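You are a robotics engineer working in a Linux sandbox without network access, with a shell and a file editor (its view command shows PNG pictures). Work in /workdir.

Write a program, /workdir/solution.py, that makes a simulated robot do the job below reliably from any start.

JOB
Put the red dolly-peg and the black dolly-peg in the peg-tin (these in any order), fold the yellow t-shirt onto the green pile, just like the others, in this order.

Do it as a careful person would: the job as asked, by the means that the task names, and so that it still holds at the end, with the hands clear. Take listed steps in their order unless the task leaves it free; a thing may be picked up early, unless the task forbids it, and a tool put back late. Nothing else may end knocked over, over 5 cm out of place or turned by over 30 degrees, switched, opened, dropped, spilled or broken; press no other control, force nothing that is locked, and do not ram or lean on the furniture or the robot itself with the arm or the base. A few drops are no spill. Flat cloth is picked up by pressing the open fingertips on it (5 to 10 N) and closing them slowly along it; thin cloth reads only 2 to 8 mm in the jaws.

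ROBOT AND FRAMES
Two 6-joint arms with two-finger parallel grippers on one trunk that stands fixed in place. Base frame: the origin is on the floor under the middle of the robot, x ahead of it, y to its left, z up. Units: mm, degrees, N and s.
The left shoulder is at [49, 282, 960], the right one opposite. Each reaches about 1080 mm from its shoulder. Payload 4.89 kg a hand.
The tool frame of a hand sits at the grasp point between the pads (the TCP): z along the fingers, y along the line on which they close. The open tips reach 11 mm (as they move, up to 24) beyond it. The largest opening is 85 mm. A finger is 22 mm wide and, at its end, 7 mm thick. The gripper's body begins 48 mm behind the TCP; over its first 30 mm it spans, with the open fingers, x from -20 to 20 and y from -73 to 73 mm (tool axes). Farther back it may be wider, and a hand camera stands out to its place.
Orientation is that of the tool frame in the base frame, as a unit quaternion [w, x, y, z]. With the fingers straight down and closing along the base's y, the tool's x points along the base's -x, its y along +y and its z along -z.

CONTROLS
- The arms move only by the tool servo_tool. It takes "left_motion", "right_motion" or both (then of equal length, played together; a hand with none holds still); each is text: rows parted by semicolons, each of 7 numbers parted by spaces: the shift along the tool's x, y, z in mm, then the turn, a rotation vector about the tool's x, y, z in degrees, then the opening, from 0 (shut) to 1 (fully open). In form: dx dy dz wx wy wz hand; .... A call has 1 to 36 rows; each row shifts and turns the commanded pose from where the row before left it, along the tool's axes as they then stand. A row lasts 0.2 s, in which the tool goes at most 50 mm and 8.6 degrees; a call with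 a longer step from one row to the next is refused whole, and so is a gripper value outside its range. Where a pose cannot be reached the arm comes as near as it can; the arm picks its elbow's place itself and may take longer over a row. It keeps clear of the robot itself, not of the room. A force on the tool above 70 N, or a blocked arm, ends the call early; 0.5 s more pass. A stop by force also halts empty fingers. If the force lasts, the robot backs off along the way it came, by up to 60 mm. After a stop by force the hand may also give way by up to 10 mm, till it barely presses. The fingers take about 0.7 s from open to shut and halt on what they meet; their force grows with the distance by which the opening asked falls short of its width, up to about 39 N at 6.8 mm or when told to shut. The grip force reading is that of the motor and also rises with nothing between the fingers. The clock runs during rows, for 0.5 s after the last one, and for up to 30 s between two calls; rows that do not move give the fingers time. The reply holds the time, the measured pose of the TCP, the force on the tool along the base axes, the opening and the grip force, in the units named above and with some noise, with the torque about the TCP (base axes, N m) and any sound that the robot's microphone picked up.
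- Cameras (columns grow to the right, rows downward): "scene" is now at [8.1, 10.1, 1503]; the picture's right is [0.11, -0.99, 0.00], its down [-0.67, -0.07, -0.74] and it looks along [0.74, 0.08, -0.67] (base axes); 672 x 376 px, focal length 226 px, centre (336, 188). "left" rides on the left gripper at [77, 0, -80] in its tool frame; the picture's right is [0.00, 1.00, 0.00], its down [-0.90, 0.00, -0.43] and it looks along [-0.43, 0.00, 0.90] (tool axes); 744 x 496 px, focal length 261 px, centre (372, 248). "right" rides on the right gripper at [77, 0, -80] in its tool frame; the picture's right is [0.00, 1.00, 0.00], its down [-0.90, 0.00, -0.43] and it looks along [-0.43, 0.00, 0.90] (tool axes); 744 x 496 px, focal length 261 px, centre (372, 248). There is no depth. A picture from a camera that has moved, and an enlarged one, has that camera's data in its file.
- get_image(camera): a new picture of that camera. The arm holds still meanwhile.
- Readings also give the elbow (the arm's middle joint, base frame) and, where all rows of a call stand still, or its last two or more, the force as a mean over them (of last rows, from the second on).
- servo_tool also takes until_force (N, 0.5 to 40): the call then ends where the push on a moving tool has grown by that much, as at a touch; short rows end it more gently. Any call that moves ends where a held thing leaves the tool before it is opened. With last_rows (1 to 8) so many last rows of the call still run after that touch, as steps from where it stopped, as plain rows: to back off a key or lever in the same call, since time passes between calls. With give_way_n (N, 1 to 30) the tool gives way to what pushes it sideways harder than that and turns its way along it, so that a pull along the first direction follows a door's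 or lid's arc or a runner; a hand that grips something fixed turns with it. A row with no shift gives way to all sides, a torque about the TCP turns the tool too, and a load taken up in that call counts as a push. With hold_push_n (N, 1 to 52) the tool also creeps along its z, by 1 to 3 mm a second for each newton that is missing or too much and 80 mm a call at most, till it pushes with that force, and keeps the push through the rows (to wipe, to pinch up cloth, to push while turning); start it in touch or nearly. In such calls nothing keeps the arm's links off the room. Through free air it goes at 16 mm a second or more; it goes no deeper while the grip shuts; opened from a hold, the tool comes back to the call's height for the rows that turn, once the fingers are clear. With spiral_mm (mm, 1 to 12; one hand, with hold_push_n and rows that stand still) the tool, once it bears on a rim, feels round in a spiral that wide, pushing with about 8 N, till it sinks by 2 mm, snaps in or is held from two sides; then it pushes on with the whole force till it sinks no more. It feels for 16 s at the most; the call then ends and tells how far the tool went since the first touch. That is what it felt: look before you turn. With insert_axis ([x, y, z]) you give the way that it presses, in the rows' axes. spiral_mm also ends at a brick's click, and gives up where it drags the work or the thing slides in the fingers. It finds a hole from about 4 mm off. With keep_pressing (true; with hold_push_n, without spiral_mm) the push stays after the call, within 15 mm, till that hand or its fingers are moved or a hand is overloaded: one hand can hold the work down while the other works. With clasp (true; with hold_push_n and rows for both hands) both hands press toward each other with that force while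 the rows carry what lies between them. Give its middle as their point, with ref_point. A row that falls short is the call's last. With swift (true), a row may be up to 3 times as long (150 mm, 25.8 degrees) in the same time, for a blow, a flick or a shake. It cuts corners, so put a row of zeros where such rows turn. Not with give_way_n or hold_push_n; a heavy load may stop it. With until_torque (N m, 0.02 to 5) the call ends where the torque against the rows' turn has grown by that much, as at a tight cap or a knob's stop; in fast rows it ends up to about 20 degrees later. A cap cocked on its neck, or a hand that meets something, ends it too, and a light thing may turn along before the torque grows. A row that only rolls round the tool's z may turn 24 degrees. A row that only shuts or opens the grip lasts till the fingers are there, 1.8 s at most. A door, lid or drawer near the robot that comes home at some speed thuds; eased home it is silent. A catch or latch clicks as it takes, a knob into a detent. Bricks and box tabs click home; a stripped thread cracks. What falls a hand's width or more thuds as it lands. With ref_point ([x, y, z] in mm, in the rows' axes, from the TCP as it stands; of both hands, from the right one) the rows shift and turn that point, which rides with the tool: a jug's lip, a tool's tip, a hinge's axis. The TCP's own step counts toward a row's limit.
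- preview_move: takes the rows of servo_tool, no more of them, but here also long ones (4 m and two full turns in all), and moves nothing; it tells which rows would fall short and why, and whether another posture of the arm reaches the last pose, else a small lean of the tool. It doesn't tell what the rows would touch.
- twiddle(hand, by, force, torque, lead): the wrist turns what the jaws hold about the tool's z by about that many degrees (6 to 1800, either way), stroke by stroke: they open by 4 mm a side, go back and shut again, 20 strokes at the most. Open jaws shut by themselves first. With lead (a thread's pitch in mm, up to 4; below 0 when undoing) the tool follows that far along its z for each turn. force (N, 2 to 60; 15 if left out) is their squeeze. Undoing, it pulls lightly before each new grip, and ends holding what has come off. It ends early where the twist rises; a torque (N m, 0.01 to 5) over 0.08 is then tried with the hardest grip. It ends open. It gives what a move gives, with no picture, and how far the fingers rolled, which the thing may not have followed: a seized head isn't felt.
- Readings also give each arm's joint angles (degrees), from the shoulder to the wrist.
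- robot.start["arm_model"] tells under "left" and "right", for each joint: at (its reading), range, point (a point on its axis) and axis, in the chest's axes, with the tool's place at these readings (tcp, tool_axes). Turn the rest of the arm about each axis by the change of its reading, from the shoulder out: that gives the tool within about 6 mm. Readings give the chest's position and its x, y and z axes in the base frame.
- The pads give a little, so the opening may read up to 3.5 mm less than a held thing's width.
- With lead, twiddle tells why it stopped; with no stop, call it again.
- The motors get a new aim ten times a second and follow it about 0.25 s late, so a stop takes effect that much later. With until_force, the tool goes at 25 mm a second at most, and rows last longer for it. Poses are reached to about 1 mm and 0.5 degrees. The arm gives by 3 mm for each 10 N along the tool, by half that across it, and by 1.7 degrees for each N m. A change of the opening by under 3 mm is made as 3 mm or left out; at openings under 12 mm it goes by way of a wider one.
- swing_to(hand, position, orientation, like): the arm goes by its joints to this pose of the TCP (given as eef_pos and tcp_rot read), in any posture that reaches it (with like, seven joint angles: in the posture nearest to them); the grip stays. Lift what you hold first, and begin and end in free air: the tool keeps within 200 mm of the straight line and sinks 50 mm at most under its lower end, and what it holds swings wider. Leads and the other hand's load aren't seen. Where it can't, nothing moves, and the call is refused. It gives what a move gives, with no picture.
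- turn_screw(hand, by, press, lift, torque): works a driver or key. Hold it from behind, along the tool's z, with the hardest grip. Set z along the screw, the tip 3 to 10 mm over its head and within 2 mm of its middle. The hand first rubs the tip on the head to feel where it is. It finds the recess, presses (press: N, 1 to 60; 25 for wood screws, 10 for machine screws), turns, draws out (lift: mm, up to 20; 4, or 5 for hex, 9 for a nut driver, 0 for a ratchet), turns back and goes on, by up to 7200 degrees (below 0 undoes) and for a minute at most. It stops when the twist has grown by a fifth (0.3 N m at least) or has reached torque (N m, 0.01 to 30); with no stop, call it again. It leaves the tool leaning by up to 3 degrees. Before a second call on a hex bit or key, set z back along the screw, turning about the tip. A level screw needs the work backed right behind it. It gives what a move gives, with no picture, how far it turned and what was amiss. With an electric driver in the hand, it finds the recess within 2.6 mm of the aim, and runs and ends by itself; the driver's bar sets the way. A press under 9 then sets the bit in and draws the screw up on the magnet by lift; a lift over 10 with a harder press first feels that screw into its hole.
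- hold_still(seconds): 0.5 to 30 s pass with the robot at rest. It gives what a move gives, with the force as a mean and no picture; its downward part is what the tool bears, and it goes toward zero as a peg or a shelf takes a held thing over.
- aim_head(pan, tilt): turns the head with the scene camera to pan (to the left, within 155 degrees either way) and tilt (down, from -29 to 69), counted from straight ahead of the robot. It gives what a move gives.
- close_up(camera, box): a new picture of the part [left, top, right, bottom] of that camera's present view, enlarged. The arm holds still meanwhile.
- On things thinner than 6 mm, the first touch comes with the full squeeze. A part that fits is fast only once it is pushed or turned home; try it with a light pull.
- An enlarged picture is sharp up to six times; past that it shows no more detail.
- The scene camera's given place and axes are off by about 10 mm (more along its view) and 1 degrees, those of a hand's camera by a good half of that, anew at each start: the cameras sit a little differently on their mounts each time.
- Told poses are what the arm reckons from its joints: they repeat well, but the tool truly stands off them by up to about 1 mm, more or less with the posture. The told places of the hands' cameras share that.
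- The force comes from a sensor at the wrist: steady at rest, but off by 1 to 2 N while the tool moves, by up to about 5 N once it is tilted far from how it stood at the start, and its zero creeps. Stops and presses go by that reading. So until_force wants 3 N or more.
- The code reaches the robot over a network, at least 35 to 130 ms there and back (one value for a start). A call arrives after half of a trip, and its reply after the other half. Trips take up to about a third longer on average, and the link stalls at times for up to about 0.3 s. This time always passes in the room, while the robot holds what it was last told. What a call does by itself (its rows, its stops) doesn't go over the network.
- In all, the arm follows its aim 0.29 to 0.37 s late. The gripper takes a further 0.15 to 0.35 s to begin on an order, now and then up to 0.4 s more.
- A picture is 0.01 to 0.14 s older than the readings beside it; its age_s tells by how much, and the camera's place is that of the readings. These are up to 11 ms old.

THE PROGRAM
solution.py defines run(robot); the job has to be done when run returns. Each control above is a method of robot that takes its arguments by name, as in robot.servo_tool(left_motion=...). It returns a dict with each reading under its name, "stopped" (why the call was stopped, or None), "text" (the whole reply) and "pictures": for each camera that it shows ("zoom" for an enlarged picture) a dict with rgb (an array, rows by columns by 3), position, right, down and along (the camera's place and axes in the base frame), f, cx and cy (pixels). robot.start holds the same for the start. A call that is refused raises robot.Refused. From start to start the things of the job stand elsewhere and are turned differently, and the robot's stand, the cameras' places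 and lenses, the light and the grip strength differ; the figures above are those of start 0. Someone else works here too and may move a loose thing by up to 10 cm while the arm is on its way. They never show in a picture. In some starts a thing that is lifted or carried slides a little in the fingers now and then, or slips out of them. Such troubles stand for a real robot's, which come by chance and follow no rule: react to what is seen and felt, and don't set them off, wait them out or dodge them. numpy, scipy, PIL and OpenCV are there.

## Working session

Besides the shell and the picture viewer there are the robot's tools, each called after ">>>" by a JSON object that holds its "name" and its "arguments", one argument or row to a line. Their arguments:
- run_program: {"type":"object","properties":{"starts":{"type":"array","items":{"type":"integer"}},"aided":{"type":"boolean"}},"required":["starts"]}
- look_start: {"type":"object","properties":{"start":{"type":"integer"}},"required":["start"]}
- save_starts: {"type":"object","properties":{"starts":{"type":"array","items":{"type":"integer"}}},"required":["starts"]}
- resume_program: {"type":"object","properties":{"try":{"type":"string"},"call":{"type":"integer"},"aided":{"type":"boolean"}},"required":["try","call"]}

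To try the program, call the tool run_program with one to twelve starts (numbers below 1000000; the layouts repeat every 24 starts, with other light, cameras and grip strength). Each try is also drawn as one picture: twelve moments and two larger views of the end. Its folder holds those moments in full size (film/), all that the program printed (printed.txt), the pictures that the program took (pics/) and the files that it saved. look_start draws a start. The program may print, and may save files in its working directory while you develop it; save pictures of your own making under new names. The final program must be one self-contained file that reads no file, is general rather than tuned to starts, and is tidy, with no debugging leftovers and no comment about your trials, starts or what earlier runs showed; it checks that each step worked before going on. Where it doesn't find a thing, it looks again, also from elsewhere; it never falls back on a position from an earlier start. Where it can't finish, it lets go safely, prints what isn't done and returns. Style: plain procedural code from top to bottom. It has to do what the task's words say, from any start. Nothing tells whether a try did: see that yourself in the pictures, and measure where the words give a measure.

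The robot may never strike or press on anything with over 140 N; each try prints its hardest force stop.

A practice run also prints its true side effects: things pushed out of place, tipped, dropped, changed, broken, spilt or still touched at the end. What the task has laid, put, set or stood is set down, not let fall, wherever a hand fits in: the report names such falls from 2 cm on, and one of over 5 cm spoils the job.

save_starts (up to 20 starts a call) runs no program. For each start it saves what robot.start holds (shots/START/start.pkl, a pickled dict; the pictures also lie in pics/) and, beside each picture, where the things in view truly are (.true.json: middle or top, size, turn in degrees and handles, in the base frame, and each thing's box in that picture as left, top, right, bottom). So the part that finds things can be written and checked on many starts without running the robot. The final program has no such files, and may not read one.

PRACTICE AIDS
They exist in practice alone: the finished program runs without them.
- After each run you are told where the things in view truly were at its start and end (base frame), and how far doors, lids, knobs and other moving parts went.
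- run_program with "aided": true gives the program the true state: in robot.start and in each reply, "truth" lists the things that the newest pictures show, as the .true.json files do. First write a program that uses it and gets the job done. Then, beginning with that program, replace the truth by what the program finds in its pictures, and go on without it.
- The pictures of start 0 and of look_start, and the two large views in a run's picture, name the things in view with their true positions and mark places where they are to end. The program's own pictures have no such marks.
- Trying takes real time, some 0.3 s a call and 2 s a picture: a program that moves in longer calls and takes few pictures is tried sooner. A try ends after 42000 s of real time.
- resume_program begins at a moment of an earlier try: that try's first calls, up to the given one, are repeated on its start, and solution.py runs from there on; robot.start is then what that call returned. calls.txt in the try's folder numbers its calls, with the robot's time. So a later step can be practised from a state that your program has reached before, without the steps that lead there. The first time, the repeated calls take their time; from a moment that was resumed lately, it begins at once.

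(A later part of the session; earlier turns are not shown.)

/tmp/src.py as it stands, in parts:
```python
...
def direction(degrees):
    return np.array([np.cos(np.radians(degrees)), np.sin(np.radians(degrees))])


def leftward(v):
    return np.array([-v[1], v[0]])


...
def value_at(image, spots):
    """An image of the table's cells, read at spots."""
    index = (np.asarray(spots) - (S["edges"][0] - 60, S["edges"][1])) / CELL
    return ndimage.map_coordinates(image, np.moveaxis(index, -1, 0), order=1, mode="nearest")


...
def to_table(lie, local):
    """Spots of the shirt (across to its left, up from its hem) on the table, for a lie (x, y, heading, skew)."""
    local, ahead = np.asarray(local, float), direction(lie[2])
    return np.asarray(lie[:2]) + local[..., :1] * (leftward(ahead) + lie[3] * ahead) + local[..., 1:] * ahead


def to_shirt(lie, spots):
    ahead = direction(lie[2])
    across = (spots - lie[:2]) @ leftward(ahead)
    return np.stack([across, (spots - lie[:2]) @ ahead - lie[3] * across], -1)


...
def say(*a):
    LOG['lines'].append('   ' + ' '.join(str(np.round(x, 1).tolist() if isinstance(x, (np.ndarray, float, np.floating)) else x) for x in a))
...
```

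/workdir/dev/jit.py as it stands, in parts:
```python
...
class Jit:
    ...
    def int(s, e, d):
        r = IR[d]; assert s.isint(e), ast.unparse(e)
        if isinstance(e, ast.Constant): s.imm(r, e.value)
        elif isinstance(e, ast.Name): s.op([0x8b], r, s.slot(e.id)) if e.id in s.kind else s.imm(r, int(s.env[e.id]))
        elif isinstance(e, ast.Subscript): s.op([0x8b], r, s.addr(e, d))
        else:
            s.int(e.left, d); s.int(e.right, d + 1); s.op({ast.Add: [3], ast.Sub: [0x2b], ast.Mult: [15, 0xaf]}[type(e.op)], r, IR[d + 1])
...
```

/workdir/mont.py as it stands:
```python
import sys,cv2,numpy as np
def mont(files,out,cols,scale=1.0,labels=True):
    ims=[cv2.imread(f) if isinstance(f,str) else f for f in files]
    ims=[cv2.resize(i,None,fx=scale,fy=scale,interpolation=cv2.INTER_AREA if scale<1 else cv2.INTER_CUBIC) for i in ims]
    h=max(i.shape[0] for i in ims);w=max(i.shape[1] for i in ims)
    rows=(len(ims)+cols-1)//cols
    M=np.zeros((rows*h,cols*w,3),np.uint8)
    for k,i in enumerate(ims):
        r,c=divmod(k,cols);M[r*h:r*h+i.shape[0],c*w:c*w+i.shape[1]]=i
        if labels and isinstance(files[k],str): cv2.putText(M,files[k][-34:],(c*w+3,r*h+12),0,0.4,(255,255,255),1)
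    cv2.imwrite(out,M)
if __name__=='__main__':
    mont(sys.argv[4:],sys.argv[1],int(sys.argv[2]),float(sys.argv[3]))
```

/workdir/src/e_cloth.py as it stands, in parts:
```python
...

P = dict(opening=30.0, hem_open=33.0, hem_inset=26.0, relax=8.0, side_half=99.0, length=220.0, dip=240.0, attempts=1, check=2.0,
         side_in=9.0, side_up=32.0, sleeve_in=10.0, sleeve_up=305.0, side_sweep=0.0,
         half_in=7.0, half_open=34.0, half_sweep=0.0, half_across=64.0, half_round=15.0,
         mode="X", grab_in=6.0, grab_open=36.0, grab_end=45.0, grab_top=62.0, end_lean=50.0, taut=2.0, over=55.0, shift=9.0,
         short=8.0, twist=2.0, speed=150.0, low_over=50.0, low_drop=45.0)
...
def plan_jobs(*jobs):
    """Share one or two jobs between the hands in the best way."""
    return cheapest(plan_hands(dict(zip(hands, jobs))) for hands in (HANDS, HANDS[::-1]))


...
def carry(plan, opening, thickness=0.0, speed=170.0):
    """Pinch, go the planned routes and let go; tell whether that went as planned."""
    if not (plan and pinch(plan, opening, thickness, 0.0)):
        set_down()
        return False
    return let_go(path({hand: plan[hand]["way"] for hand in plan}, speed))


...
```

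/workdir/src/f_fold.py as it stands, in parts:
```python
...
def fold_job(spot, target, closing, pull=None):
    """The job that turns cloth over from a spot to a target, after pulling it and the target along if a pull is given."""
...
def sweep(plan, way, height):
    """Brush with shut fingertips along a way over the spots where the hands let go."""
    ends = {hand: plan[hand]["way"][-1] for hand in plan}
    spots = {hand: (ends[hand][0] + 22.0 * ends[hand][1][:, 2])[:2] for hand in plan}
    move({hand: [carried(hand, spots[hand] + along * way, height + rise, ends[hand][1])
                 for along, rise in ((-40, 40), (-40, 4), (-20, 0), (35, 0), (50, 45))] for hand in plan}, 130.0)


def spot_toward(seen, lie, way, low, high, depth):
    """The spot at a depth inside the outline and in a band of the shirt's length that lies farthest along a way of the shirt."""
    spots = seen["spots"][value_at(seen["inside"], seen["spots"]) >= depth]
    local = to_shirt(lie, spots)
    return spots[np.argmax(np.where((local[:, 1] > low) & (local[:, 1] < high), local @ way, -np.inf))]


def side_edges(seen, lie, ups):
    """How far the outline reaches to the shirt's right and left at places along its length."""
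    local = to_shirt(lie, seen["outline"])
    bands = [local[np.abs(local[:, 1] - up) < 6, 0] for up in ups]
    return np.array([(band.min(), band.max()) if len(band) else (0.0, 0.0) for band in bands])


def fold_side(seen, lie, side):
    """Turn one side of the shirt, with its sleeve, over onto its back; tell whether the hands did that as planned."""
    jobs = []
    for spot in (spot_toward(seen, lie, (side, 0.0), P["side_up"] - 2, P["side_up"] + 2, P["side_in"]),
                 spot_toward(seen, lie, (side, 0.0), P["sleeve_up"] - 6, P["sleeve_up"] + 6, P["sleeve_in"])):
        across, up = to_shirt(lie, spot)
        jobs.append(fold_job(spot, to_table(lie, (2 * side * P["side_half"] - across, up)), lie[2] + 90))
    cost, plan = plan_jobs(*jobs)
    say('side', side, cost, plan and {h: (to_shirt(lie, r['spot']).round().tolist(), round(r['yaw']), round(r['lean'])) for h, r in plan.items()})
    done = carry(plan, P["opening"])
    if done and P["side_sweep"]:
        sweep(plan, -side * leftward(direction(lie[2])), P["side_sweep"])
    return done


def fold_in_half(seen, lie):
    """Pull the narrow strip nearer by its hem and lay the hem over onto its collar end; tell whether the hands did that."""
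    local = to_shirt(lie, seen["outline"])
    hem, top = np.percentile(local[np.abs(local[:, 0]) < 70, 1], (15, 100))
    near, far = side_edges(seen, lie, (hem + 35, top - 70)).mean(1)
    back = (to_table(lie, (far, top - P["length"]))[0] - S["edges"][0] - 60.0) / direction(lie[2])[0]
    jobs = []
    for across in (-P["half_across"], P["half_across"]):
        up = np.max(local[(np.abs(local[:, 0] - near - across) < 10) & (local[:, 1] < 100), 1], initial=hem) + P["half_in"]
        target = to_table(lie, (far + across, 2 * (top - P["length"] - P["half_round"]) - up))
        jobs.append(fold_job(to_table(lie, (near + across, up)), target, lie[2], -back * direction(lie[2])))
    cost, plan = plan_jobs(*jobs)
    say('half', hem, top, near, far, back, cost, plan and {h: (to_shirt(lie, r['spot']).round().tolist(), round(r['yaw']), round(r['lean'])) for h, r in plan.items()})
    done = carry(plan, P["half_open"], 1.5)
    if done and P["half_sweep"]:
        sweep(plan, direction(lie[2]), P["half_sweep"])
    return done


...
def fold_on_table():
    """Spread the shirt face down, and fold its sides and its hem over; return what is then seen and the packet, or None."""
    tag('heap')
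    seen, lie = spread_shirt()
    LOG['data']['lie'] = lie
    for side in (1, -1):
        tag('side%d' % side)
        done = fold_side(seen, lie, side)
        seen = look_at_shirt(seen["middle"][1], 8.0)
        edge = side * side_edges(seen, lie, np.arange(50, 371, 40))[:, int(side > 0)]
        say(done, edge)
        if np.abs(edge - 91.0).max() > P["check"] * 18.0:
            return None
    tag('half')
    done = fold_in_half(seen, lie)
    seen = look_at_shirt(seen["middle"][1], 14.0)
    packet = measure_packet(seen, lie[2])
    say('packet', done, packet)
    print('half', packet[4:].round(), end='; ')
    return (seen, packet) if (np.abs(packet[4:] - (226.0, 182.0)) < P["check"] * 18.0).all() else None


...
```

```bash
cd /workdir && cat src/a_base.py src/d_shirt.py
```

```text
import itertools

import cv2
import numpy as np
from scipy import ndimage
from scipy.optimize import least_squares
from scipy.spatial.transform import Rotation

HANDS = ("left", "right")
SIDE = {"left": 1.0, "right": -1.0}
OTHER = {"left": "right", "right": "left"}
UP = np.array([0.0, 0.0, 1.0])
FULL_OPENING = 85.0

S = {}


class GiveUp(Exception):
    """A step cannot be finished."""


# ---------------------------------------------------------------- geometry

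def unit(v):
    v = np.asarray(v, float)
    return v / max(np.linalg.norm(v), 1e-9)


def heading(v):
    return float(np.degrees(np.arctan2(v[1], v[0])))


def direction(degrees):
    return np.array([np.cos(np.radians(degrees)), np.sin(np.radians(degrees))])


def leftward(v):
    return np.array([-v[1], v[0]])


def wrap(degrees, period=360.0):
    return (degrees + period / 2) % period - period / 2


def spin(axis, degrees):
    return Rotation.from_rotvec(np.multiply.outer(np.radians(degrees), unit(axis))).as_matrix()


def above(xy, height):
    """The point at that height over the table."""
    return np.array([xy[0], xy[1], S["table"] + height])


# ---------------------------------------------------------------- arms

def arm_base(hand):
    return np.array([60.0, 420.0 * SIDE[hand], 960.0])


def outward(hand, point):
    """The heading from an arm's base to a point."""
    return heading(np.asarray(point)[:2] - arm_base(hand)[:2])


def tool(yaw, pitch=0.0, lean=0.0, toward=0.0):
    """Fingers down, closing across the heading yaw, their tips pitched along it and then leant toward a heading."""
    turned = spin(UP, yaw) @ spin([0, 1, 0], -pitch) @ np.diag([-1.0, 1.0, -1.0])
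    return spin([*leftward(direction(toward)), 0], -lean) @ turned


def posture(hand, position, rotation):
    """The stretch in mm that the arm has left at tool poses, the roll of its wrist and how far it is from locking."""
    along, across = rotation[..., 2], rotation[..., 0]
    wrist = position - 242.0 * along - arm_base(hand)
    flat = np.maximum(np.hypot(wrist[..., 0], wrist[..., 1]), 135.0)
    angle = np.arctan2(wrist[..., 1], wrist[..., 0]) + SIDE[hand] * np.arcsin(134.0 / flat)
    link = np.cross(along, np.stack([-np.sin(angle), np.cos(angle), 0 * angle], -1))
    freedom = np.linalg.norm(link, axis=-1)
    link = link / np.maximum(freedom, 1e-6)[..., None]
    roll = np.degrees(np.arctan2((across * np.cross(along, link)).sum(-1), -(across * link).sum(-1)))
    end = wrist - 100.0 * link
    return 817.0 - np.hypot(end[..., 0] * np.cos(angle) + end[..., 1] * np.sin(angle), end[..., 2]), roll, freedom


def reach_left(hand, position, rotation):
    """The stretch that the arm has left at tool poses; below zero where it cannot take them."""
    stretch, roll, freedom = posture(hand, position, rotation)
    return np.where((np.abs(roll) < 165) & (freedom > 0.35), stretch, -100.0)


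def leant_tool(hand, position, yaw, spare=12.0):
    """The most upright tool rotation with that yaw in which the arm reaches a point."""
    for lean in np.arange(0.0, 90.0, 2.0):
        rotation = tool(yaw, 0.0, lean, outward(hand, position))
        if reach_left(hand, position, rotation) >= spare:
            return rotation
    return tool(yaw, 0.0, 60.0, outward(hand, position))


def arm_balls(hand, position, rotation):
    """Middles and radii of balls that fill an arm and its gripper."""
    base, along = arm_base(hand), rotation[:, 2]
    wrist = position - 242.0 * along
    angle = heading(wrist - base) + SIDE[hand] * np.degrees(np.arcsin(134.0 / max(np.hypot(*(wrist - base)[:2]), 135.0)))
    ahead, aside = spin(UP, angle).T[:2]
    end = wrist - 100.0 * unit(np.cross(along, aside))
    far, high = (end - base) @ ahead, (end - base)[2]
    span = min(np.hypot(far, high), 816.0)
    rise = np.arctan2(high, far) + np.arccos(min((425.0 ** 2 + span ** 2 - 392.0 ** 2) / (850.0 * span), 1.0))
    chain = [position - 90.0 * along, wrist, end, base + far * ahead + high * UP,
             base + 425.0 * (np.cos(rise) * ahead + np.sin(rise) * UP)]
    links = np.concatenate([np.linspace(a, b, count) for a, b, count in zip(chain, chain[1:], (5, 3, 4, 9))])
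    gripper = np.array([(0, 0, 10, 26), (0, -25, -28, 22), (0, 25, -28, 22), (0, -48, -70, 25), (0, 48, -70, 25),
                        (77, 0, -85, 24), (-52, 0, -112, 26)], float)
    return np.vstack([links, position + gripper[:, :3] @ rotation.T]), np.append(np.full(len(links), 46.0), gripper[:, 3])


def arms_gap(these, those):
    """The least room between the balls of the two arms, over pairs of their poses."""
    return min((np.linalg.norm(a[:, None] - b, axis=2) - radii[:, None] - others).min()
               for (a, radii), (b, others) in zip(these, those))


def note(reply):
    S["reply"] = reply
    return reply


def measured(hand):
    w, x, y, z = S["reply"][hand + "_tcp_rot"]
    return np.array(S["reply"][hand + "_eef_pos"], float), Rotation.from_quat([x, y, z, w]).as_matrix()


def grip_width(hand):
    return S["reply"][hand + "_grip_width"]


def place(hand):
    return S["aim"][hand][0].copy()


def row_steps(pose, rows):
    position, rotation = pose[:2]
    steps = []
    for next_position, next_rotation, opening in rows:
        turn = Rotation.from_matrix(rotation.T @ next_rotation).as_rotvec(degrees=True)
        steps.append([*rotation.T @ (next_position - position), *turn, np.clip(opening / FULL_OPENING, 0, 1)])
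        position, rotation = next_position, next_rotation
    return np.array(steps)


def play(rows, **options):
    """Play rows of (position, rotation, opening in mm) for one or both hands; return why it stopped, if it did."""
    count = len(next(iter(rows.values())))
    for first in range(0, count, 36):
        part = {hand: rows[hand][first:first + 36] for hand in rows}
        steps = {hand: row_steps(S["aim"][hand], part[hand]) for hand in part}
        texts = {hand + "_motion": "; ".join(" ".join("%.3f" % v for v in step) for step in steps[hand]) for hand in part}
        sizes = np.linalg.norm(np.vstack(list(steps.values()))[:, :6].reshape(-1, 2, 3), axis=2)
        swift = {"swift": True} if (sizes > (49.9, 8.58)).any() else {}
        reply = note(S["robot"].servo_tool(**texts, **swift, **options))
        misses = {hand: np.linalg.norm(measured(hand)[0] - part[hand][-1][0]) for hand in part}
        stopped = reply["stopped"] or ("fell short" if max(misses.values()) > 22.0 else None)
        for hand in part:
            opening = part[hand][0 if stopped and abs(grip_width(hand) - part[hand][-1][2]) > 10 else -1][2]
            S["aim"][hand] = (*measured(hand), opening) if stopped or misses[hand] > 9.0 else part[hand][-1]
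        if stopped:
            return stopped
    return None


def blend(hand, a, b, share):
    """A pose between two others, with the wrist rolled the way round that its joint allows."""
    position = a[0] + share * (b[0] - a[0])
    swing = Rotation.align_vectors([b[1][:, 2]], [a[1][:, 2]])[0].as_rotvec()
    twist = heading(a[1].T @ Rotation.from_rotvec(-swing).as_matrix() @ b[1][:, 0])
    rolled = posture(hand, *a[:2])[1] - posture(hand, *b[:2])[1]
    twist = rolled + wrap(twist - rolled)
    rotation = Rotation.from_rotvec(share * swing).as_matrix() @ a[1] @ spin(UP, share * twist)
    return position, rotation, a[2] + share * (b[2] - a[2])


def path(ways, speed, before=None):
    """Rows that take hands in step through waypoints (position, rotation, opening); None keeps what is there."""
    rows = {hand: list(before[hand]) if before else [] for hand in ways}
    stations = {}
    for hand, way in ways.items():
        stations[hand] = [rows[hand][-1] if before else S["aim"][hand]]
        for point in way if isinstance(way, list) else [way]:
            last = stations[hand][-1]
            stations[hand].append(tuple(old if new is None else np.asarray(new, float) for old, new in zip(last, point)))
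    legs = max(len(way) for way in stations.values()) - 1
    lengths = np.full(legs, 0.05)
    for hand, way in stations.items():
        way += [way[-1]] * (legs + 1 - len(way))
        for k in range(legs):
            turn = 4 * Rotation.from_matrix(way[k][1].T @ blend(hand, way[k], way[k + 1], 0.25)[1]).magnitude()
            lengths[k] = max(lengths[k], np.linalg.norm(way[k + 1][0] - way[k][0]) / (0.2 * speed),
                             np.degrees(turn) / (16.0 if speed > 240 else 8.2))
    marks = np.concatenate([[0.0], np.cumsum(lengths)])
    paces = np.ones(int(np.ceil(marks[-1])) + (marks[-1] > 2))
    if len(paces) > 2:
        paces[[0, -1]] = 0.5
    for mark in np.cumsum(paces) / paces.sum() * marks[-1]:
        k = min(np.searchsorted(marks, mark) - 1, legs - 1)
        for hand, way in stations.items():
            rows[hand].append(blend(hand, way[k], way[k + 1], (mark - marks[k]) / lengths[k]))
    return rows


def move(ways, speed=220.0, **options):
    return play(path(ways, speed), **options)


def set_opening(openings):
    """Open or shut fingers where the hands stand."""
    return play({hand: [(*S["aim"][hand][:2], opening)] for hand, opening in openings.items()})


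def parked(hand):
    """A waypoint beside the robot, out of the scene camera's view of the table."""
    return np.array([540.0, 610.0 * SIDE[hand], 1130.0]), tool(0.0), None


def withdraw(hands, height=150.0):
    """Raise hands straight up and park them."""
    ways = {}
    for hand in hands:
        lifted = place(hand)
        lifted[2] = max(lifted[2], S["table"] + height)
        ways[hand] = [(lifted, None, None), parked(hand)]
    move(ways, speed=450.0)


def travel(goals):
    """Bring the hands through free air to a waypoint each, one after the other where the arms would meet."""
    stay = dict.fromkeys(HANDS, (None, None, None))
    for attempt in range(3):
        lifted = {}
        for hand in HANDS:
            rise = max(S["table"] + 170.0 - place(hand)[2], 0.0)
            lifted[hand] = (place(hand) + [*-0.3 * rise * direction(outward(hand, place(hand))), rise], None, None)
        orders = [[goals]] + [[{hand: goals[hand]}, goals] for hand in HANDS]
        orders += [[{hand: parked(hand)}, {hand: parked(hand), OTHER[hand]: goals[OTHER[hand]]}, goals] for hand in HANDS]
        best = -np.inf, None
        for order in orders[3 * (attempt > 0):]:
            rows = path({hand: [lifted[hand]] + [{**stay, **step}[hand] for step in order] for hand in HANDS}, 400.0)
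            gap = arms_gap(*([arm_balls(hand, *row[:2]) for row in rows[hand][min(2, len(rows[hand]) - 1):]] for hand in HANDS))
            best = max(best, (gap, rows), key=lambda pair: pair[0])
            if gap > 16:
                break
        if not play(best[1]):
            return
    raise GiveUp("an arm is held up")


def tip_reach(opening):
    """How far the fingertips stand out beyond the TCP at an opening."""
    return np.sqrt(57.0 ** 2 - (opening / 2 - 5.5) ** 2) - 32.8


def begin(robot):
    S.clear()
    S.update(robot=robot, table=740.0, white={}, whole={}, mount={camera: np.zeros(6) for camera in (*HANDS, "scene")})
    note(robot.start)
    S["aim"] = {hand: (*measured(hand), min(grip_width(hand), FULL_OPENING)) for hand in HANDS}



# ---------------------------------------------------------------- seeing the shirt

CELL = 2.0
BODY_WIDTH, BODY_LENGTH = 316.0, 438.0


def cloth_pixels(picture):
    """The pixels that show the yellow shirt."""
    if "cloth" not in picture:
        parts = blobs(morph(colours(picture)["yellow"], cv2.MORPH_CLOSE, 2), 40)
        large = [part for part in parts if part.sum() > 0.05 * parts[0].sum()]
        picture["cloth"] = ndimage.binary_fill_holes(np.any(large or [np.zeros(picture["rgb"].shape[:2], bool)], 0))
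    return picture["cloth"]


def table_cells():
    near, right, left = S["edges"]
    return grid((near - 60, right), (1300.0, left), CELL)


def value_at(image, spots):
    """An image of the table's cells, read at spots."""
    index = (np.asarray(spots) - (S["edges"][0] - 60, S["edges"][1])) / CELL
    return ndimage.map_coordinates(image, np.moveaxis(index, -1, 0), order=1, mode="nearest")


def clear_pixels(picture):
    """The pixels in which a hand's own fingers cannot be."""
    rows, columns = np.indices(picture["rgb"].shape[:2])
    return (rows < picture["cy"] + 0.14 * picture["f"]) | (np.abs(columns - picture["cx"]) > 0.9 * picture["f"])


def footprint(pictures, level, pixels=cloth_pixels):
    """The cells that the shirt, or another thing's pixels, cover at a level over the table in all pictures that show them."""
    cells, z = table_cells(), S["table"] + level
    shown, denied = np.zeros((2, *cells.shape[:2]), bool)
    for picture in pictures:
        cloth = pixels(picture)
        shown |= from_above(picture, cloth, cells, z) > 0.5
        if picture["camera"] != "scene":
            denied |= from_above(picture, clear_pixels(picture) & ~cloth, cells, z) > 0.5
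    parts = blobs(morph(shown & ~denied, cv2.MORPH_OPEN, 1), 300)
    return ndimage.binary_fill_holes(parts[0]) if parts else None


def heights(pictures, mask, base):
    """The height of the cloth over each cell, from where its weave matches in two pictures."""
    part = ndimage.find_objects(morph(mask, cv2.MORPH_DILATE, 8).astype(int))[0]
    cells, weight = table_cells()[part], morph(mask, cv2.MORPH_ERODE, 1)[part].astype(np.float32)
    shades = [np.log(cv2.GaussianBlur(p["rgb"].astype(np.float32), (0, 0), 0.6)[..., :2].mean(2) + 6.0) for p in pictures]
    levels = np.arange(-4.0, 70.0, 2.0)
    scores = []
    for level in levels:
        seen = [from_above(p, shade, cells, S["table"] + base + level) for p, shade in zip(pictures, shades)]
        a, b = (np.clip(s - cv2.GaussianBlur(s, (0, 0), 2.5), -0.05, 0.05) * weight for s in seen)
        ab, aa, bb = (cv2.GaussianBlur(v, (0, 0), 4.0) for v in (a * b, a * a, b * b))
        scores.append(ab / np.sqrt(aa * bb + 1e-12) - 0.001 * level)
    result = np.zeros(mask.shape)
    result[part] = ndimage.median_filter(levels[np.argmax(scores, 0)], 5)
    return result * mask


def outline_of(mask):
    """Points about 2 mm apart round a footprint, anticlockwise."""
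    contour = max(cv2.findContours(mask.astype(np.uint8), cv2.RETR_EXTERNAL, cv2.CHAIN_APPROX_NONE)[0], key=len)[:, 0]
    points = ndimage.gaussian_filter1d(table_cells()[contour[:, 1], contour[:, 0]], 1.5, axis=0, mode="wrap")
    points = points if cv2.contourArea(points.astype(np.float32), True) > 0 else points[::-1]
    run = np.concatenate([[0.0], np.cumsum(np.linalg.norm(np.diff(points, axis=0), axis=1))])
    return np.stack([np.interp(np.arange(0.0, run[-1], CELL), run, points[:, k]) for k in (0, 1)], 1)


def corners_of(outline):
    """The outline's outer corners as (tip, outward direction, degrees by which the outline turns there)."""
    before, after = outline - np.roll(outline, 17, 0), np.roll(outline, -17, 0) - outline
    turn = wrap(np.degrees(np.arctan2(*after.T[::-1]) - np.arctan2(*before.T[::-1])))
    peaks = np.nonzero((turn >= ndimage.maximum_filter1d(turn, 25, mode="wrap")) & (turn > 27))[0]
    return [(outline[k], unit(unit(before[k]) - unit(after[k])), turn[k]) for k in peaks]


def describe(pictures, level=3.0, base=0.0):
    """What two pictures from above show of the shirt, or None."""
    mask = footprint(pictures, base + level)
    if mask is None:
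        return None
    cells, outline = table_cells(), outline_of(mask)
    printed = np.any([from_above(p, colours(p)["purple"], cells, S["table"] + base + level) > 0.5 for p in pictures], 0)
    inside = CELL * (ndimage.distance_transform_edt(mask) - ndimage.distance_transform_edt(~mask) + 0.5 - mask)
    return dict(spots=cells[mask], middle=cells[mask].mean(0), outline=outline, corners=corners_of(outline), inside=inside,
                height=heights(pictures, mask, base), print=cells[printed & (inside > 6)])


def look_down(middle):
    """Pictures of both hands' cameras from high over the near half of the table, either side of a y."""
    goals = {}
    for hand in HANDS:
        position = above((S["edges"][0] + 140, middle + 150.0 * SIDE[hand]), 390.0)
        while reach_left(hand, position, tool(0.0, 9.0)) < 10:
            position[:2] -= 10.0 * direction(outward(hand, position))
        goals[hand] = position, tool(0.0, 9.0), FULL_OPENING
    travel(goals)
    return [take(hand) for hand in HANDS]


def look_at_shirt(middle=None, level=3.0, base=0.0):
    """The shirt as seen from above a y, or else from above where the scene camera shows it."""
    for _ in range(4):
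        if middle is None:
            travel({hand: parked(hand) for hand in HANDS})
            rough = footprint([table_view()], 10.0)
            middle = np.mean(S["edges"][1:]) if rough is None else table_cells()[rough][:, 1].mean()
        seen = describe(look_down(middle), level, base)
        if seen is not None and abs(seen["middle"][1] - middle) < 130:
            return seen
        middle = seen and seen["middle"][1]
    raise GiveUp("the shirt was not found on the table")


def hanging_shirt():
    """How far the shirt hangs below the two hands that hold it, and whether its print faces the robot."""
    top = np.mean([held_spot(hand) for hand in HANDS], 0)
    picture = take("scene", [top + (x, y, z) for x in (-60, 60) for y in (-340, 340) for z in (-520, 60)])
    cloth = cloth_pixels(picture)
    if not cloth.any():
        return 400.0, True
    origin, ways = rays(picture, np.argwhere(cloth)[:, ::-1])
    lowest = np.percentile(origin[2] + ways[:, 2] * (top[0] - origin[0]) / ways[:, 0], 0.1)
    return np.clip(top[2] - lowest, 150.0, 450.0), colours(picture)["purple"][cloth].mean() > 0.004


def find_hem(seen):
    """The flaw and the two corners of the edge that is most like a hem: flat, straight and between two parallel sides."""
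    best = np.inf, None, None
    ups = np.arange(30.0, 160.0, 25.0)
    for first, second in itertools.permutations(seen["corners"], 2):
        span = second[0] - first[0]
        length, inward = np.linalg.norm(span), leftward(unit(span))
        if not 235 < length < 345:
            continue
        edge = first[0] + np.linspace(0.08, 0.92, 16)[:, None] * span
        bulge = value_at(seen["inside"], edge)
        height = np.median(value_at(seen["height"], edge[2:-2] + np.array([16.0, 26.0, 36.0, 50.0, 70.0])[:, None, None] * inward))
        sides = np.array([value_at(seen["inside"], corner[0] + ups[:, None] * inward) for corner in (first, second)]).T
        slopes, starts = np.polyfit(ups, sides, 1)
        flaw = (abs(length - 305) / 30 + np.maximum(bulge / 15, -bulge / 4).mean() + max(height - 4, 0) / 3
                + (sides - starts - ups[:, None] * slopes).std(0).sum() / 2 + 8 * abs(slopes.sum()) + 4 * np.abs(slopes).max()
                + np.maximum(np.abs(starts - 3) - 8, 0).sum() / 5 + max(85000 - CELL ** 2 * len(seen["spots"]), 0) / 6000)
        if flaw < best[0]:
            best = flaw, first, second
    return best


def sleeve_ends(seen, first, second):
    """The tips that stand out farthest to either side of the body, well away from the hem between two spots."""
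    across = unit(second - first)
    up = (seen["outline"] - first) @ leftward(across)
    upper = seen["outline"][up >= min(0.45 * up.max(), up.max())]
    return [tip_toward(seen, upper, unit(side * across + 0.25 * leftward(across))) for side in (-1, 1)]


def trailing_tips(seen, ahead):
    """Of a shirt that was laid out in a direction, the tip that hung lowest and the held end that is farther from it."""
    lowest = tip_toward(seen, seen["outline"], -ahead)
    along = seen["outline"] @ ahead
    leading = seen["outline"][along > along.max() - 0.35 * np.ptp(along)]
    ends = [tip_toward(seen, leading, unit(side * leftward(ahead) + 0.3 * ahead)) for side in (-1, 1)]
    return [lowest, max(ends, key=lambda end: np.linalg.norm(end[0] - lowest[0]))]


def tip_toward(seen, points, way):
    """The outline's farthest point in a direction and the outward direction of the cloth that ends there."""
    tip = points[np.argmax(points @ way)]
    return tip, unit(tip - seen["spots"][np.linalg.norm(seen["spots"] - tip, axis=1) < 45].mean(0))


def far_tips(seen, turn):
    """The two ends of the footprint along its longest line, turned by some degrees."""
    outline = seen["outline"]
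    distances = np.linalg.norm(outline[:, None] - outline, axis=2)
    a, b = np.unravel_index(distances.argmax(), distances.shape)
    way = direction(heading(outline[a] - outline[b]) + turn)
    return [(outline[np.argmax(side * outline @ way)], side * way) for side in (-1, 1)]


def to_table(lie, local):
    """Spots of the shirt (across to its left, up from its hem) on the table, for a lie (x, y, heading, skew)."""
    local, ahead = np.asarray(local, float), direction(lie[2])
    return np.asarray(lie[:2]) + local[..., :1] * (leftward(ahead) + lie[3] * ahead) + local[..., 1:] * ahead


def to_shirt(lie, spots):
    ahead = direction(lie[2])
    across = (spots - lie[:2]) @ leftward(ahead)
    return np.stack([across, (spots - lie[:2]) @ ahead - lie[3] * across], -1)


def fit_shirt(seen):
    """The lie (x, y, heading, skew, width, where the hem ends) of an open shirt that fits best, and its misfit in mm."""
    def misfit(lie):
        half = [(lie[4] / 2, up) for up in range(50, 231, 30)] + [(across, lie[5]) for across in (20, 60, 100, 130)]
        half += [(125, 406), (100, 417), (75, 428), (52, BODY_LENGTH - 2), (15, 424)]
        local = np.array(half + [(-across, up) for across, up in half])
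        return np.append(value_at(seen["inside"], to_table(lie, local)),
                         [0.4 * (lie[4] - BODY_WIDTH), 0.2 * (lie[5] - 10), 20 * lie[3]])

    fits = [least_squares(misfit, [*seen["middle"] - 230 * direction(turn), turn, 0.0, BODY_WIDTH, 10.0], loss="soft_l1",
                          f_scale=4.0, x_scale=(1, 1, 0.3, 0.005, 1, 1), max_nfev=40)
            for turn in range(0, 360, 45)]
    best = min(fits, key=lambda fit: fit.cost)
    return best.x, np.abs(best.fun).mean()


def unevenness(seen, lie):
    """The height of the highest folds on the shirt's body."""
    return np.percentile(value_at(seen["height"], to_table(lie, grid((-120, 60), (121, 380), 8.0))), 95)
```

```bash
cd /workdir && for k in 5 22; do echo == $k; cut -c1-220 /tmp/log$k.txt | tail -40; done
```

```text
== 5
   cost 183.1 [[954.1, 245.8], [953.2, -246.4]] {'left': ([949.0, 227.0], -90, 2), 'right': ([948.0, -227.0], -90, 2)}
#6 t=5.1 real 0 rows 7 {'swift': True} l [948.7, 226.6, 833.2] F[0.0, 0.0, 0.0] w32.0 g0 r [948.3, -227.0, 833.2] F[0.0, 0.0, 0.0] w32.0 g0 
#7 t=8.6 real 0 rows 14  l [948.7, 226.6, 764.1] F[-0.0, -0.0, -0.0] w3.5 g0 r [948.3, -227.0, 764.1] F[-0.0, 0.0, -0.0] w3.5 g0 
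#8 t=9.6 real 0 rows 2  l [948.7, 226.6, 764.1] F[-0.0, -0.0, -0.0] w3.5 g0 r [948.3, -227.0, 764.1] F[-0.0, 0.0, -0.0] w3.5 g0 
#9 t=12.3 real 1 rows 10 {'swift': True} l [720.0, 284.8, 1233.7] F[-0.0, -0.4, -0.3] w3.5 g0 r [720.0, -164.8, 1233.7] F[-0.0, 0.4, -0.3] w3.5 g0 
#10 t=14.0 real 1 rows 9 {'until_force': 3.2} l [720.0, 312.3, 1233.7] F[-0.0, -2.0, -0.3] w3.5 g0 r [720.0, -192.3, 1233.7] F[0.0, 2.0, -0.3] w3.5 g0 the force changed
#11 close_up scene {'centre': [719, 59, 1092], 'own_corners': [[718, 213, 891], [716, -93, 891], [723, -203, 1215], [724, 323, 1215]], 'neck': [741, 60, 1172], 'lies_open': np.float64(0.1)}
   lay (array([950.,   0.]), np.float64(0.0)) 496.6 332.5 False
#12 t=18.7 real 2 rows 20  l [950.0, 248.3, 839.7] F[0.0, 0.0, 0.0] w28.0 g0 r [950.0, -248.3, 839.7] F[0.0, 0.0, 0.0] w28.0 g0 
#13 t=21.0 real 0 rows 8 {'swift': True} l [730.0, 150.0, 1130.0] F[0.0, 0.0, 0.0] w85.0 g0 r [730.0, -150.0, 1130.0] F[0.0, 0.0, 0.0] w85.0 g0 
#14 get_image left {'centre': [760, 1, 738], 'own_corners': [[587, 153, 691], [587, -152, 691], [884, -161, 741], [884, 187, 741]], 'neck': [894, 0, 741], 'lies_open': np.float64(0.74)}
#15 get_image right {'centre': [760, 1, 738], 'own_corners': [[587, 153, 691], [587, -152, 691], [884, -161, 741], [884, 187, 741]], 'neck': [894, 0, 741], 'lies_open': np.float64(0.74)}
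   fit [507.8, -0.2, 0.1, 0.0, 313.7, 89.9] 9 2.0 0
   flaw 0.3
   == hem
   cost 126.8 [[601.4, 154.0], [601.2, -153.4]] {'left': ([620.0, 136.0], 46, 0), 'right': ([620.0, -135.0], -46, 4)}
#16 t=22.8 real 0 rows 6 {'swift': True} l [620.0, 135.8, 833.1] F[0.0, 0.0, 0.0] w33.0 g0 r [619.9, -135.3, 833.1] F[0.0, 0.0, 0.0] w33.0 g0 
#17 t=26.3 real 1 rows 14  l [620.0, 135.8, 764.1] F[-0.0, 0.0, -0.0] w3.5 g0 r [619.9, -135.3, 764.1] F[-0.0, 0.0, -0.0] w3.5 g0 
#18 t=27.3 real 0 rows 2  l [620.0, 135.8, 764.1] F[-0.0, 0.0, -0.0] w3.5 g0 r [619.9, -135.3, 764.1] F[-0.0, 0.0, -0.0] w3.5 g0 
#19 t=30.0 real 1 rows 10 {'swift': True} l [720.0, 193.6, 1233.7] F[0.0, -0.1, -0.3] w3.5 g0 r [718.5, -74.4, 1235.2] F[0.0, 0.1, -0.3] w3.5 g0 
#20 t=31.6 real 1 rows 27 {'until_force': 3.2} l [719.9, 218.6, 1233.7] F[0.0, -1.7, -0.3] w3.5 g0 r [719.2, -99.0, 1234.5] F[-0.0, 1.7, -0.3] w3.5 g0 the force changed
#21 close_up scene {'centre': [730, 59, 1062], 'own_corners': [[714, 210, 1150], [712, -84, 1148], [766, -108, 934], [766, 225, 933]], 'neck': [733, 58, 884], 'lies_open': np.float64(0.1)}
   lay (array([620.,  60.]), np.float64(180.0)) 309.3 334.1 True
#22 t=39.5 real 3 rows 36  l [620.0, 214.6, 763.7] F[0.1, -1.3, 0.1] w3.5 g0 r [620.0, -94.7, 763.7] F[0.0, 1.3, 0.1] w3.5 g0 
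#23 t=41.5 real 0 rows 7  l [620.0, 214.6, 833.0] F[0.0, 0.0, 0.0] w34.0 g0 r [620.0, -94.7, 833.0] F[0.0, 0.0, 0.0] w34.0 g0 
#24 t=43.4 real 0 rows 6 {'swift': True} l [730.0, 210.0, 1130.0] F[0.0, 0.0, 0.0] w85.0 g0 r [730.0, -90.0, 1130.0] F[0.0, 0.0, 0.0] w85.0 g0 
#25 get_image left {'centre': [767, 59, 742], 'own_corners': [[646, 210, 741], [648, -94, 741], [902, -90, 743], [877, 183, 743]], 'neck': [952, 60, 741], 'lies_open': np.float64(0.8)}
#26 get_image right {'centre': [767, 59, 742], 'own_corners': [[646, 210, 741], [648, -94, 741], [902, -90, 743], [877, 183, 743]], 'neck': [952, 60, 741], 'lies_open': np.float64(0.8)}
   fit [536.9, 58.1, 360.7, 0.0, 314.4, 59.3] 1.4 4.0 0
   == side1
   side 1 269.6 {'left': ([-149.0, 66.0], -14, 0), 'right': ([164.0, 321.0], 61, 0)}
   WARN arms 14.9 [594.5, -87.3, 835.8] [850.3, 216.0, 835.7]
#27 t=48.4 real 0 rows 22 {'swift': True} l [594.5, -87.3, 835.8] F[0.0, 0.0, 0.0] w30.0 g0 r [850.3, 216.0, 835.7] F[0.0, 0.0, 0.0] w30.0 g0 
#28 t=51.9 real 1 rows 14  l [594.2, -87.3, 766.5] F[-0.0, 0.0, -0.0] w4.5 g0 r [850.1, 215.8, 766.4] F[0.0, -0.0, -0.0] w5.5 g0 
#29 t=52.9 real 0 rows 2  l [594.2, -87.3, 766.5] F[-0.0, 0.0, -0.0] w4.5 g0 r [850.1, 215.8, 766.4] F[0.0, -0.0, -0.0] w5.5 g0 
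#30 t=58.8 real 2 rows 26  l [564.1, 468.7, 831.0] F[0.0, 0.0, 0.0] w28.0 g0 r [836.6, 13.4, 861.1] F[0.0, 0.0, 0.0] w28.0 g0 
#31 t=61.0 real 0 rows 8 {'swift': True} l [730.0, 210.6, 1130.0] F[0.0, 0.0, 0.0] w85.0 g0 r [730.0, -89.4, 1130.0] F[0.0, 0.0, 0.0] w85.0 g0 
#32 get_image left {'centre': [723, 202, 750], 'own_corners': [[725, 235, 741], [671, 367, 767], [645, 121, 743], [847, 138, 754]], 'neck': [798, 68, 741], 'lies_open': np.float64(0.39)}
#33 get_image right {'centre': [723, 202, 750], 'own_corners': [[725, 235, 741], [671, 367, 767], [645, 121, 743], [847, 138, 754]], 'neck': [798, 68, 741], 'lies_open': np.float64(0.39)}
   True [205.4, 318.4, 326.5, 263.1, 212.0, 152.3, 154.6, 137.9, 86.7]
== 22
#118 get_image right {'centre': [809, 66, 742], 'own_corners': [[721, 206, 741], [680, -86, 741], [914, -163, 741], [932, 216, 741]], 'neck': [988, 82, 741], 'lies_open': np.float64(0.78)}
   fit [575.2, 58.8, 362.7, 0.0, 312.3, 77.0] 3.6 8.0 0
   flaw 1.2
   == sleeves
   cost 179.9 [[931.3, 261.9], [915.2, -168.4]] {'left': ([925.0, 243.0], -92, 0), 'right': ([910.0, -149.0], 88, 8)}
#119 t=220.1 real 0 rows 7 {'swift': True} l [925.3, 242.9, 833.2] F[0.0, 0.0, 0.0] w32.0 g0 r [909.6, -149.2, 833.2] F[0.0, 0.0, 0.0] w32.0 g0 
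#120 t=223.5 real 1 rows 14  l [925.3, 242.9, 764.1] F[-0.0, -0.0, -0.0] w5.5 g0 r [909.6, -149.2, 764.1] F[-0.0, 0.0, -0.0] w3.5 g0 
#121 t=224.6 real 0 rows 2  l [925.3, 242.9, 764.1] F[-0.0, -0.0, -0.0] w5.5 g0 r [909.6, -149.2, 764.1] F[-0.0, 0.0, -0.0] w3.5 g0 
#122 t=227.2 real 1 rows 10 {'swift': True} l [768.0, 254.2, 1233.7] F[-0.0, -0.2, -0.3] w5.5 g0 r [765.0, -135.4, 1236.6] F[-0.0, 0.2, -0.2] w3.5 g0 
#123 t=229.1 real 1 rows 15 {'until_force': 3.2} l [767.9, 284.2, 1233.7] F[0.0, -1.8, -0.3] w5.5 g0 r [765.6, -165.1, 1235.9] F[-0.0, 1.8, -0.3] w3.5 g0 the force changed
#124 close_up scene {'centre': [762, 73, 1083], 'own_corners': [[752, 215, 877], [758, -90, 885], [774, -171, 1212], [785, 279, 1201]], 'neck': [780, 105, 1176], 'lies_open': np.float64(0.09)}
   lay (array([1018.,  -80.]), np.float64(0.0)) 440.5 352.8 False
#125 t=234.1 real 2 rows 22  l [989.8, 148.5, 843.3] F[0.0, 0.0, 0.0] w28.0 g0 r [1002.0, -302.3, 842.7] F[0.0, 0.0, 0.0] w28.0 g0 
#126 t=236.4 real 0 rows 8 {'swift': True} l [778.0, 70.0, 1130.0] F[0.0, 0.0, 0.0] w85.0 g0 r [778.0, -230.0, 1130.0] F[0.0, 0.0, 0.0] w85.0 g0 
#127 get_image left {'centre': [821, -63, 740], 'own_corners': [[634, 65, 690], [634, -235, 728], [969, -221, 741], [922, 60, 742]], 'neck': [957, -47, 741], 'lies_open': np.float64(0.78)}
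#128 get_image right {'centre': [821, -63, 740], 'own_corners': [[634, 65, 690], [634, -235, 728], [969, -221, 741], [922, 60, 742]], 'neck': [957, -47, 741], 'lies_open': np.float64(0.78)}
   fit [566.7, -79.3, 2.1, 0.1, 314.4, 71.8] 6.0 2.0 0
   flaw 1.7
   == hem
   cost 138.9 [[647.2, 72.2], [643.2, -235.3]] {'left': ([668.0, 56.0], 52, 4), 'right': ([659.0, -214.0], -37, 12)}
#129 t=238.2 real 0 rows 6 {'swift': True} l [667.8, 56.3, 833.1] F[0.0, 0.0, 0.0] w33.0 g0 r [658.7, -214.5, 833.1] F[0.0, 0.0, 0.0] w33.0 g0 
#130 t=241.7 real 1 rows 14  l [667.8, 56.3, 764.1] F[-0.0, 0.0, -0.0] w3.5 g0 r [658.8, -214.5, 764.1] F[-0.0, -0.0, -0.0] w3.5 g0 
#131 t=242.7 real 0 rows 2  l [667.8, 56.3, 764.1] F[-0.0, 0.0, -0.0] w3.5 g0 r [658.8, -214.5, 764.1] F[-0.0, -0.0, -0.0] w3.5 g0 
#132 t=245.4 real 1 rows 10 {'swift': True} l [766.4, 194.0, 1235.2] F[0.0, -0.1, -0.3] w3.5 g0 r [763.6, -75.6, 1237.9] F[0.0, 0.1, -0.2] w3.5 g0 
#133 t=247.2 real 1 rows 27 {'until_force': 3.2} l [767.0, 223.7, 1234.5] F[0.0, -1.8, -0.3] w3.5 g0 r [764.0, -105.3, 1237.3] F[-0.0, 1.8, -0.3] w3.5 g0 the force changed
#134 close_up scene {'centre': [776, 79, 1054], 'own_corners': [[762, 184, 1172], [759, -113, 1188], [805, -83, 906], [756, 252, 929]], 'neck': [780, 96, 869], 'lies_open': np.float64(0.1)}
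   lay (array([668.,  60.]), np.float64(180.0)) 319.2 352.2 True
#135 t=255.1 real 3 rows 36  l [668.0, 219.7, 763.7] F[0.0, 0.0, 0.0] w28.0 g0 r [668.0, -99.6, 763.7] F[0.0, 0.0, 0.0] w28.0 g0 
#136 t=256.7 real 0 rows 5  l [668.0, 219.7, 833.0] F[0.0, 0.0, 0.0] w34.0 g0 r [668.0, -99.6, 833.0] F[0.0, 0.0, 0.0] w34.0 g0 
#137 t=258.6 real 0 rows 6 {'swift': True} l [778.0, 210.1, 1130.0] F[0.0, 0.0, 0.0] w85.0 g0 r [778.0, -90.0, 1130.0] F[0.0, 0.0, 0.0] w85.0 g0 
#138 get_image left {'centre': [824, 83, 742], 'own_corners': [[693, 213, 741], [647, -86, 738], [975, -56, 743], [898, 314, 741]], 'neck': [1013, 99, 741], 'lies_open': np.float64(0.85)}
#139 get_image right {'centre': [824, 83, 742], 'own_corners': [[693, 213, 741], [647, -86, 738], [975, -56, 743], [898, 314, 741]], 'neck': [1013, 99, 741], 'lies_open': np.float64(0.85)}
   fit [598.4, 64.9, 2.9, 0.1, 313.8, 45.7] 2.4 6.0 0
   == side1
   side 1 inf None
#140 t=259.4 real 0 rows 1  l [778.0, 210.1, 1130.0] F[0.0, 0.0, 0.0] w85.0 g0 r [778.0, -90.0, 1130.0] F[0.0, 0.0, 0.0] w85.0 g0 
#141 t=260.3 real 0 rows 1  l [778.0, 235.2, 1130.0] F[0.0, 0.0, 0.0] w85.0 g0 r [778.0, -64.9, 1130.0] F[0.0, 0.0, 0.0] w85.0 g0 
#142 get_image left {'centre': [824, 83, 742], 'own_corners': [[693, 213, 741], [647, -86, 738], [975, -56, 743], [898, 314, 741]], 'neck': [1013, 99, 741], 'lies_open': np.float64(0.85)}
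#143 get_image right {'centre': [824, 83, 742], 'own_corners': [[693, 213, 741], [647, -86, 738], [975, -56, 743], [898, 314, 741]], 'neck': [1013, 99, 741], 'lies_open': np.float64(0.85)}
   False [154.1, 153.3, 153.2, 154.7, 156.9, 209.0, 231.0, 225.1, 170.9]
```

```bash
cd /workdir && for d in runs/013_start* runs/012_start*; do echo $d $(grep -h "   fit" $d/log.txt 2>/dev/null| tail -1) $(grep -h "   lay" $d/log.txt | tail -1| cut -c1-100); done; ls runs/013_start3
```

```text
runs/013_start0 fit [569.1, -8.4, -0.1, 0.0, 314.9, 12.7] 2.4 8.0 0 lay (array([618., 0.]), np.float64(180.0)) 265.4 354.6 True
runs/013_start1 fit [581.6, 2.0, 1.9, 0.0, 318.1, 11.1] 1.5 6.0 0 lay (array([620., 0.]), np.float64(180.0)) 291.3 397.0 True
runs/013_start10 fit [580.5, 14.5, 358.6, 0.0, 314.9, 9.4] 1.7 6.0 0 lay (array([620., 0.]), np.float64(180.0)) 292.6 370.1 True
runs/013_start13 fit [580.7, -7.4, 1.9, 0.0, 311.9, 12.3] 1.7 6.2 0 lay (array([620., 0.]), np.float64(180.0)) 287.6 384.4 True
runs/013_start19 fit [573.4, -1.1, 360.4, -0.0, 314.0, 10.0] 1.9 12.0 0 lay (array([620. , 8.95251465]), np.float64(180.0)) 278.3 385.9 True
runs/013_start20 fit [576.6, 0.2, 1.5, 0.0, 314.7, 15.5] 1.7 6.0 0 lay (array([620., 0.]), np.float64(180.0)) 286.2 377.8 True
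runs/013_start22 fit [623.0, -3.8, 0.0, 0.0, 320.4, 13.1] 1.5 4.0 0 lay (array([668., 0.]), np.float64(180.0)) 273.6 362.2 True
runs/013_start3 fit [587.8, 14.2, 0.8, 0.0, 315.2, 8.9] 1.6 4.0 0 lay (array([620., 0.]), np.float64(180.0)) 291.8 381.0 True
runs/013_start5 fit [580.8, 0.8, 359.6, -0.0, 319.2, 15.1] 1.7 6.0 0 lay (array([620., 0.]), np.float64(180.0)) 284.9 375.2 True
runs/013_start9 fit [582.4, 4.8, -0.8, -0.0, 319.5, 10.1] 1.0 4.0 0 lay (array([620., 0.]), np.float64(180.0)) 285.5 376.9 True
runs/012_start1
runs/012_start10
runs/012_start20
runs/012_start22
runs/012_start23
runs/012_start9
calls.txt
film
film.png
log.txt
pics
pics.pkl
printed.txt
solution.py
```

```bash
cd /workdir && python3 - <<'EOF'
import re
p='src/f_fold.py'; s=open(p).read()
old=s[s.index("def spot_toward("):s.index("def side_edges(")]
new='''def side_spot(seen, lie, side, up, depth):
    """The spot at a depth inside the outline that lies farthest to one side of the shirt, at a place along its length."""
    spots = seen["spots"][value_at(seen["inside"], seen["spots"]) >= depth]
    local = to_shirt(lie, spots)
    return spots[np.argmax(side * local[:, 0] - 20.0 * np.maximum(np.abs(local[:, 1] - up) - 4.0, 0.0))]


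'''
s=s.replace(old,new)
old=s[s.index("def fold_side("):s.index("def fold_in_half(")]
new='''def fold_side(seen, lie, side):
    """Turn one side of the shirt, with its sleeve, over onto its back; tell whether the hands did that as planned."""
    for nearer in (0.0, 25.0, 50.0):
        jobs = []
        for up, depth in ((max(P["side_up"], lie[5] + 19.0), P["side_in"]), (P["sleeve_up"] - nearer, P["sleeve_in"])):
            spot = side_spot(seen, lie, side, up, depth)
            across, up = to_shirt(lie, spot)
            jobs.append(fold_job(spot, to_table(lie, (2 * side * P["side_half"] - across, up)), lie[2] + 90))
        cost, plan = plan_jobs(*jobs)
        if plan:
            break
    say('side', side, nearer, cost, plan and {h: (to_shirt(lie, r['spot']).round().tolist(), round(r['yaw']), round(r['lean'])) for h, r in plan.items()})
    done = carry(plan, P["opening"])
    if done and P["side_sweep"]:
        sweep(plan, -side * leftward(direction(lie[2])), P["side_sweep"])
    return done


'''
s=s.replace(old,new)
s=s.replace('''np.arange(50, 371, 40))[:, int(side > 0)]''','''np.linspace(lie[5] + 35, 370, 9))[:, int(side > 0)]''')
open(p,'w').write(s)
EOF
sed -i 's/attempts=1, check=2.0/attempts=1, check=3.0/' src/e_cloth.py
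cat dev/l7.py; cat dev/world.py | sed -n 1,200p | grep -n "def sheet" -A14; (cd dev && timeout 550 python3 l4.py 5 22 19 16) 
```

```text
from l4 import *
def one(k):
    G,w=make(k); G['P'].update(G['VARIANTS'].get(k,{})); S=G['S']; w.lay(900,700,0); w.c.run(.1); G['make_room']()
    w.lay(w.edges[0]+228,G['work_middle'](),np.random.default_rng(k).uniform(-5,5)); w.c.run(.3); G['make_room']=lambda:0
    return finish(G,w,k,G['chain'])
if __name__=='__main__': sheet(pmap(one,[int(a) for a in sys.argv[1:]]))
half [203. 175.]; on pile [-77. -95.] [99. 95.] 5
True [-5. 11.  0.]
5 real 45 active 56 x 897 []
half [217. 187.]; on pile [-81. -91.] [104.  99.] 0
True [-3.  7. -0.]
19 real 44 active 56 x 816 []
half [211. 197.]; on pile [-101. -103.] [121.  99.] 2
True [-2.  7.  1.]
22 real 100 active 186 x 412 []
half [234. 190.]; on pile [ -89. -109.] [112. 100.] 1
True [-6. 10. -1.]
16 real 123 active 252 x 0 [('arms', '', 'side1')]
```

```bash
cd /workdir && grep -B3 -A4 "WARN" /tmp/log16.txt | cut -c1-230; grep -n "arms" dev/world.py | cut -c1-260
```

```text
#192 t=362.6 real 0 rows 7 {'swift': True} l [946.0, 284.2, 833.4] F[0.0, 0.0, 0.0] w30.0 g0 r [646.0, 268.2, 833.4] F[0.0, 0.0, 0.0] w30.0 g0 
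#193 t=366.1 real 1 rows 14  l [946.0, 284.2, 764.1] F[-0.0, 0.0, -0.0] w3.5 g0 r [646.0, 268.2, 764.1] F[0.0, -0.0, -0.0] w3.5 g0 
#194 t=367.1 real 0 rows 2  l [946.0, 284.2, 764.1] F[-0.0, 0.0, -0.0] w3.5 g0 r [646.0, 268.2, 764.1] F[0.0, -0.0, -0.0] w3.5 g0 
   WARN arms 10.8 [869.3, -10.5, 839.4] [620.1, 112.5, 837.2]
#195 t=371.0 real 1 rows 16  l [869.3, -10.5, 839.4] F[0.0, 0.0, 0.0] w28.0 g0 r [620.1, 112.5, 837.2] F[0.0, 0.0, 0.0] w28.0 g0 
   WARN arms 5.6 [860.4, -5.7, 873.0] [612.6, 105.3, 871.8]
   WARN arms -2.1 [839.4, 22.0, 930.3] [604.3, 97.4, 910.0]
#196 t=373.8 real 0 rows 11 {'swift': True} l [730.0, 243.1, 1130.0] F[0.0, 0.0, 0.0] w85.0 g0 r [730.0, -56.9, 1130.0] F[0.0, 0.0, 0.0] w85.0 g0 
#197 get_image left {'centre': [801, 63, 741], 'own_corners': [[604, 170, 743], [583, -20, 712], [899, -65, 743], [900, 18, 743]], 'neck': [994, 40, 741], 'lies_open': np.float64(0.73)}
#198 get_image right {'centre': [801, 63, 741], 'own_corners': [[604, 170, 743], [583, -20, 712], [899, -65, 743], [900, 18, 743]], 'neck': [994, 40, 741], 'lies_open': np.float64(0.73)}
   True [92.8, 93.4, 94.0, 93.9, 94.5, 93.5, 92.8, 91.4, 91.1]
157:            if g < 15: s.warn.append(('arms', '', G['LOG']['tag'], int(g))); G['say']('WARN arms', g, s.pose['left'][0], s.pose['right'][0])
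166:    def render(s, cam, W, H, name='', arms=True, faces=False):
169:            if not arms: break
195:        im = np.ascontiguousarray(s.render(dict(cam, f=5000 * size / span, cx=size / 2, cy=size / 2), size, size, arms=False, faces=True)['rgb'][..., ::-1])
219:            frames.append(np.ascontiguousarray(w.render(cam, size, size, arms=False, faces=True)['rgb'][..., ::-1]))
```

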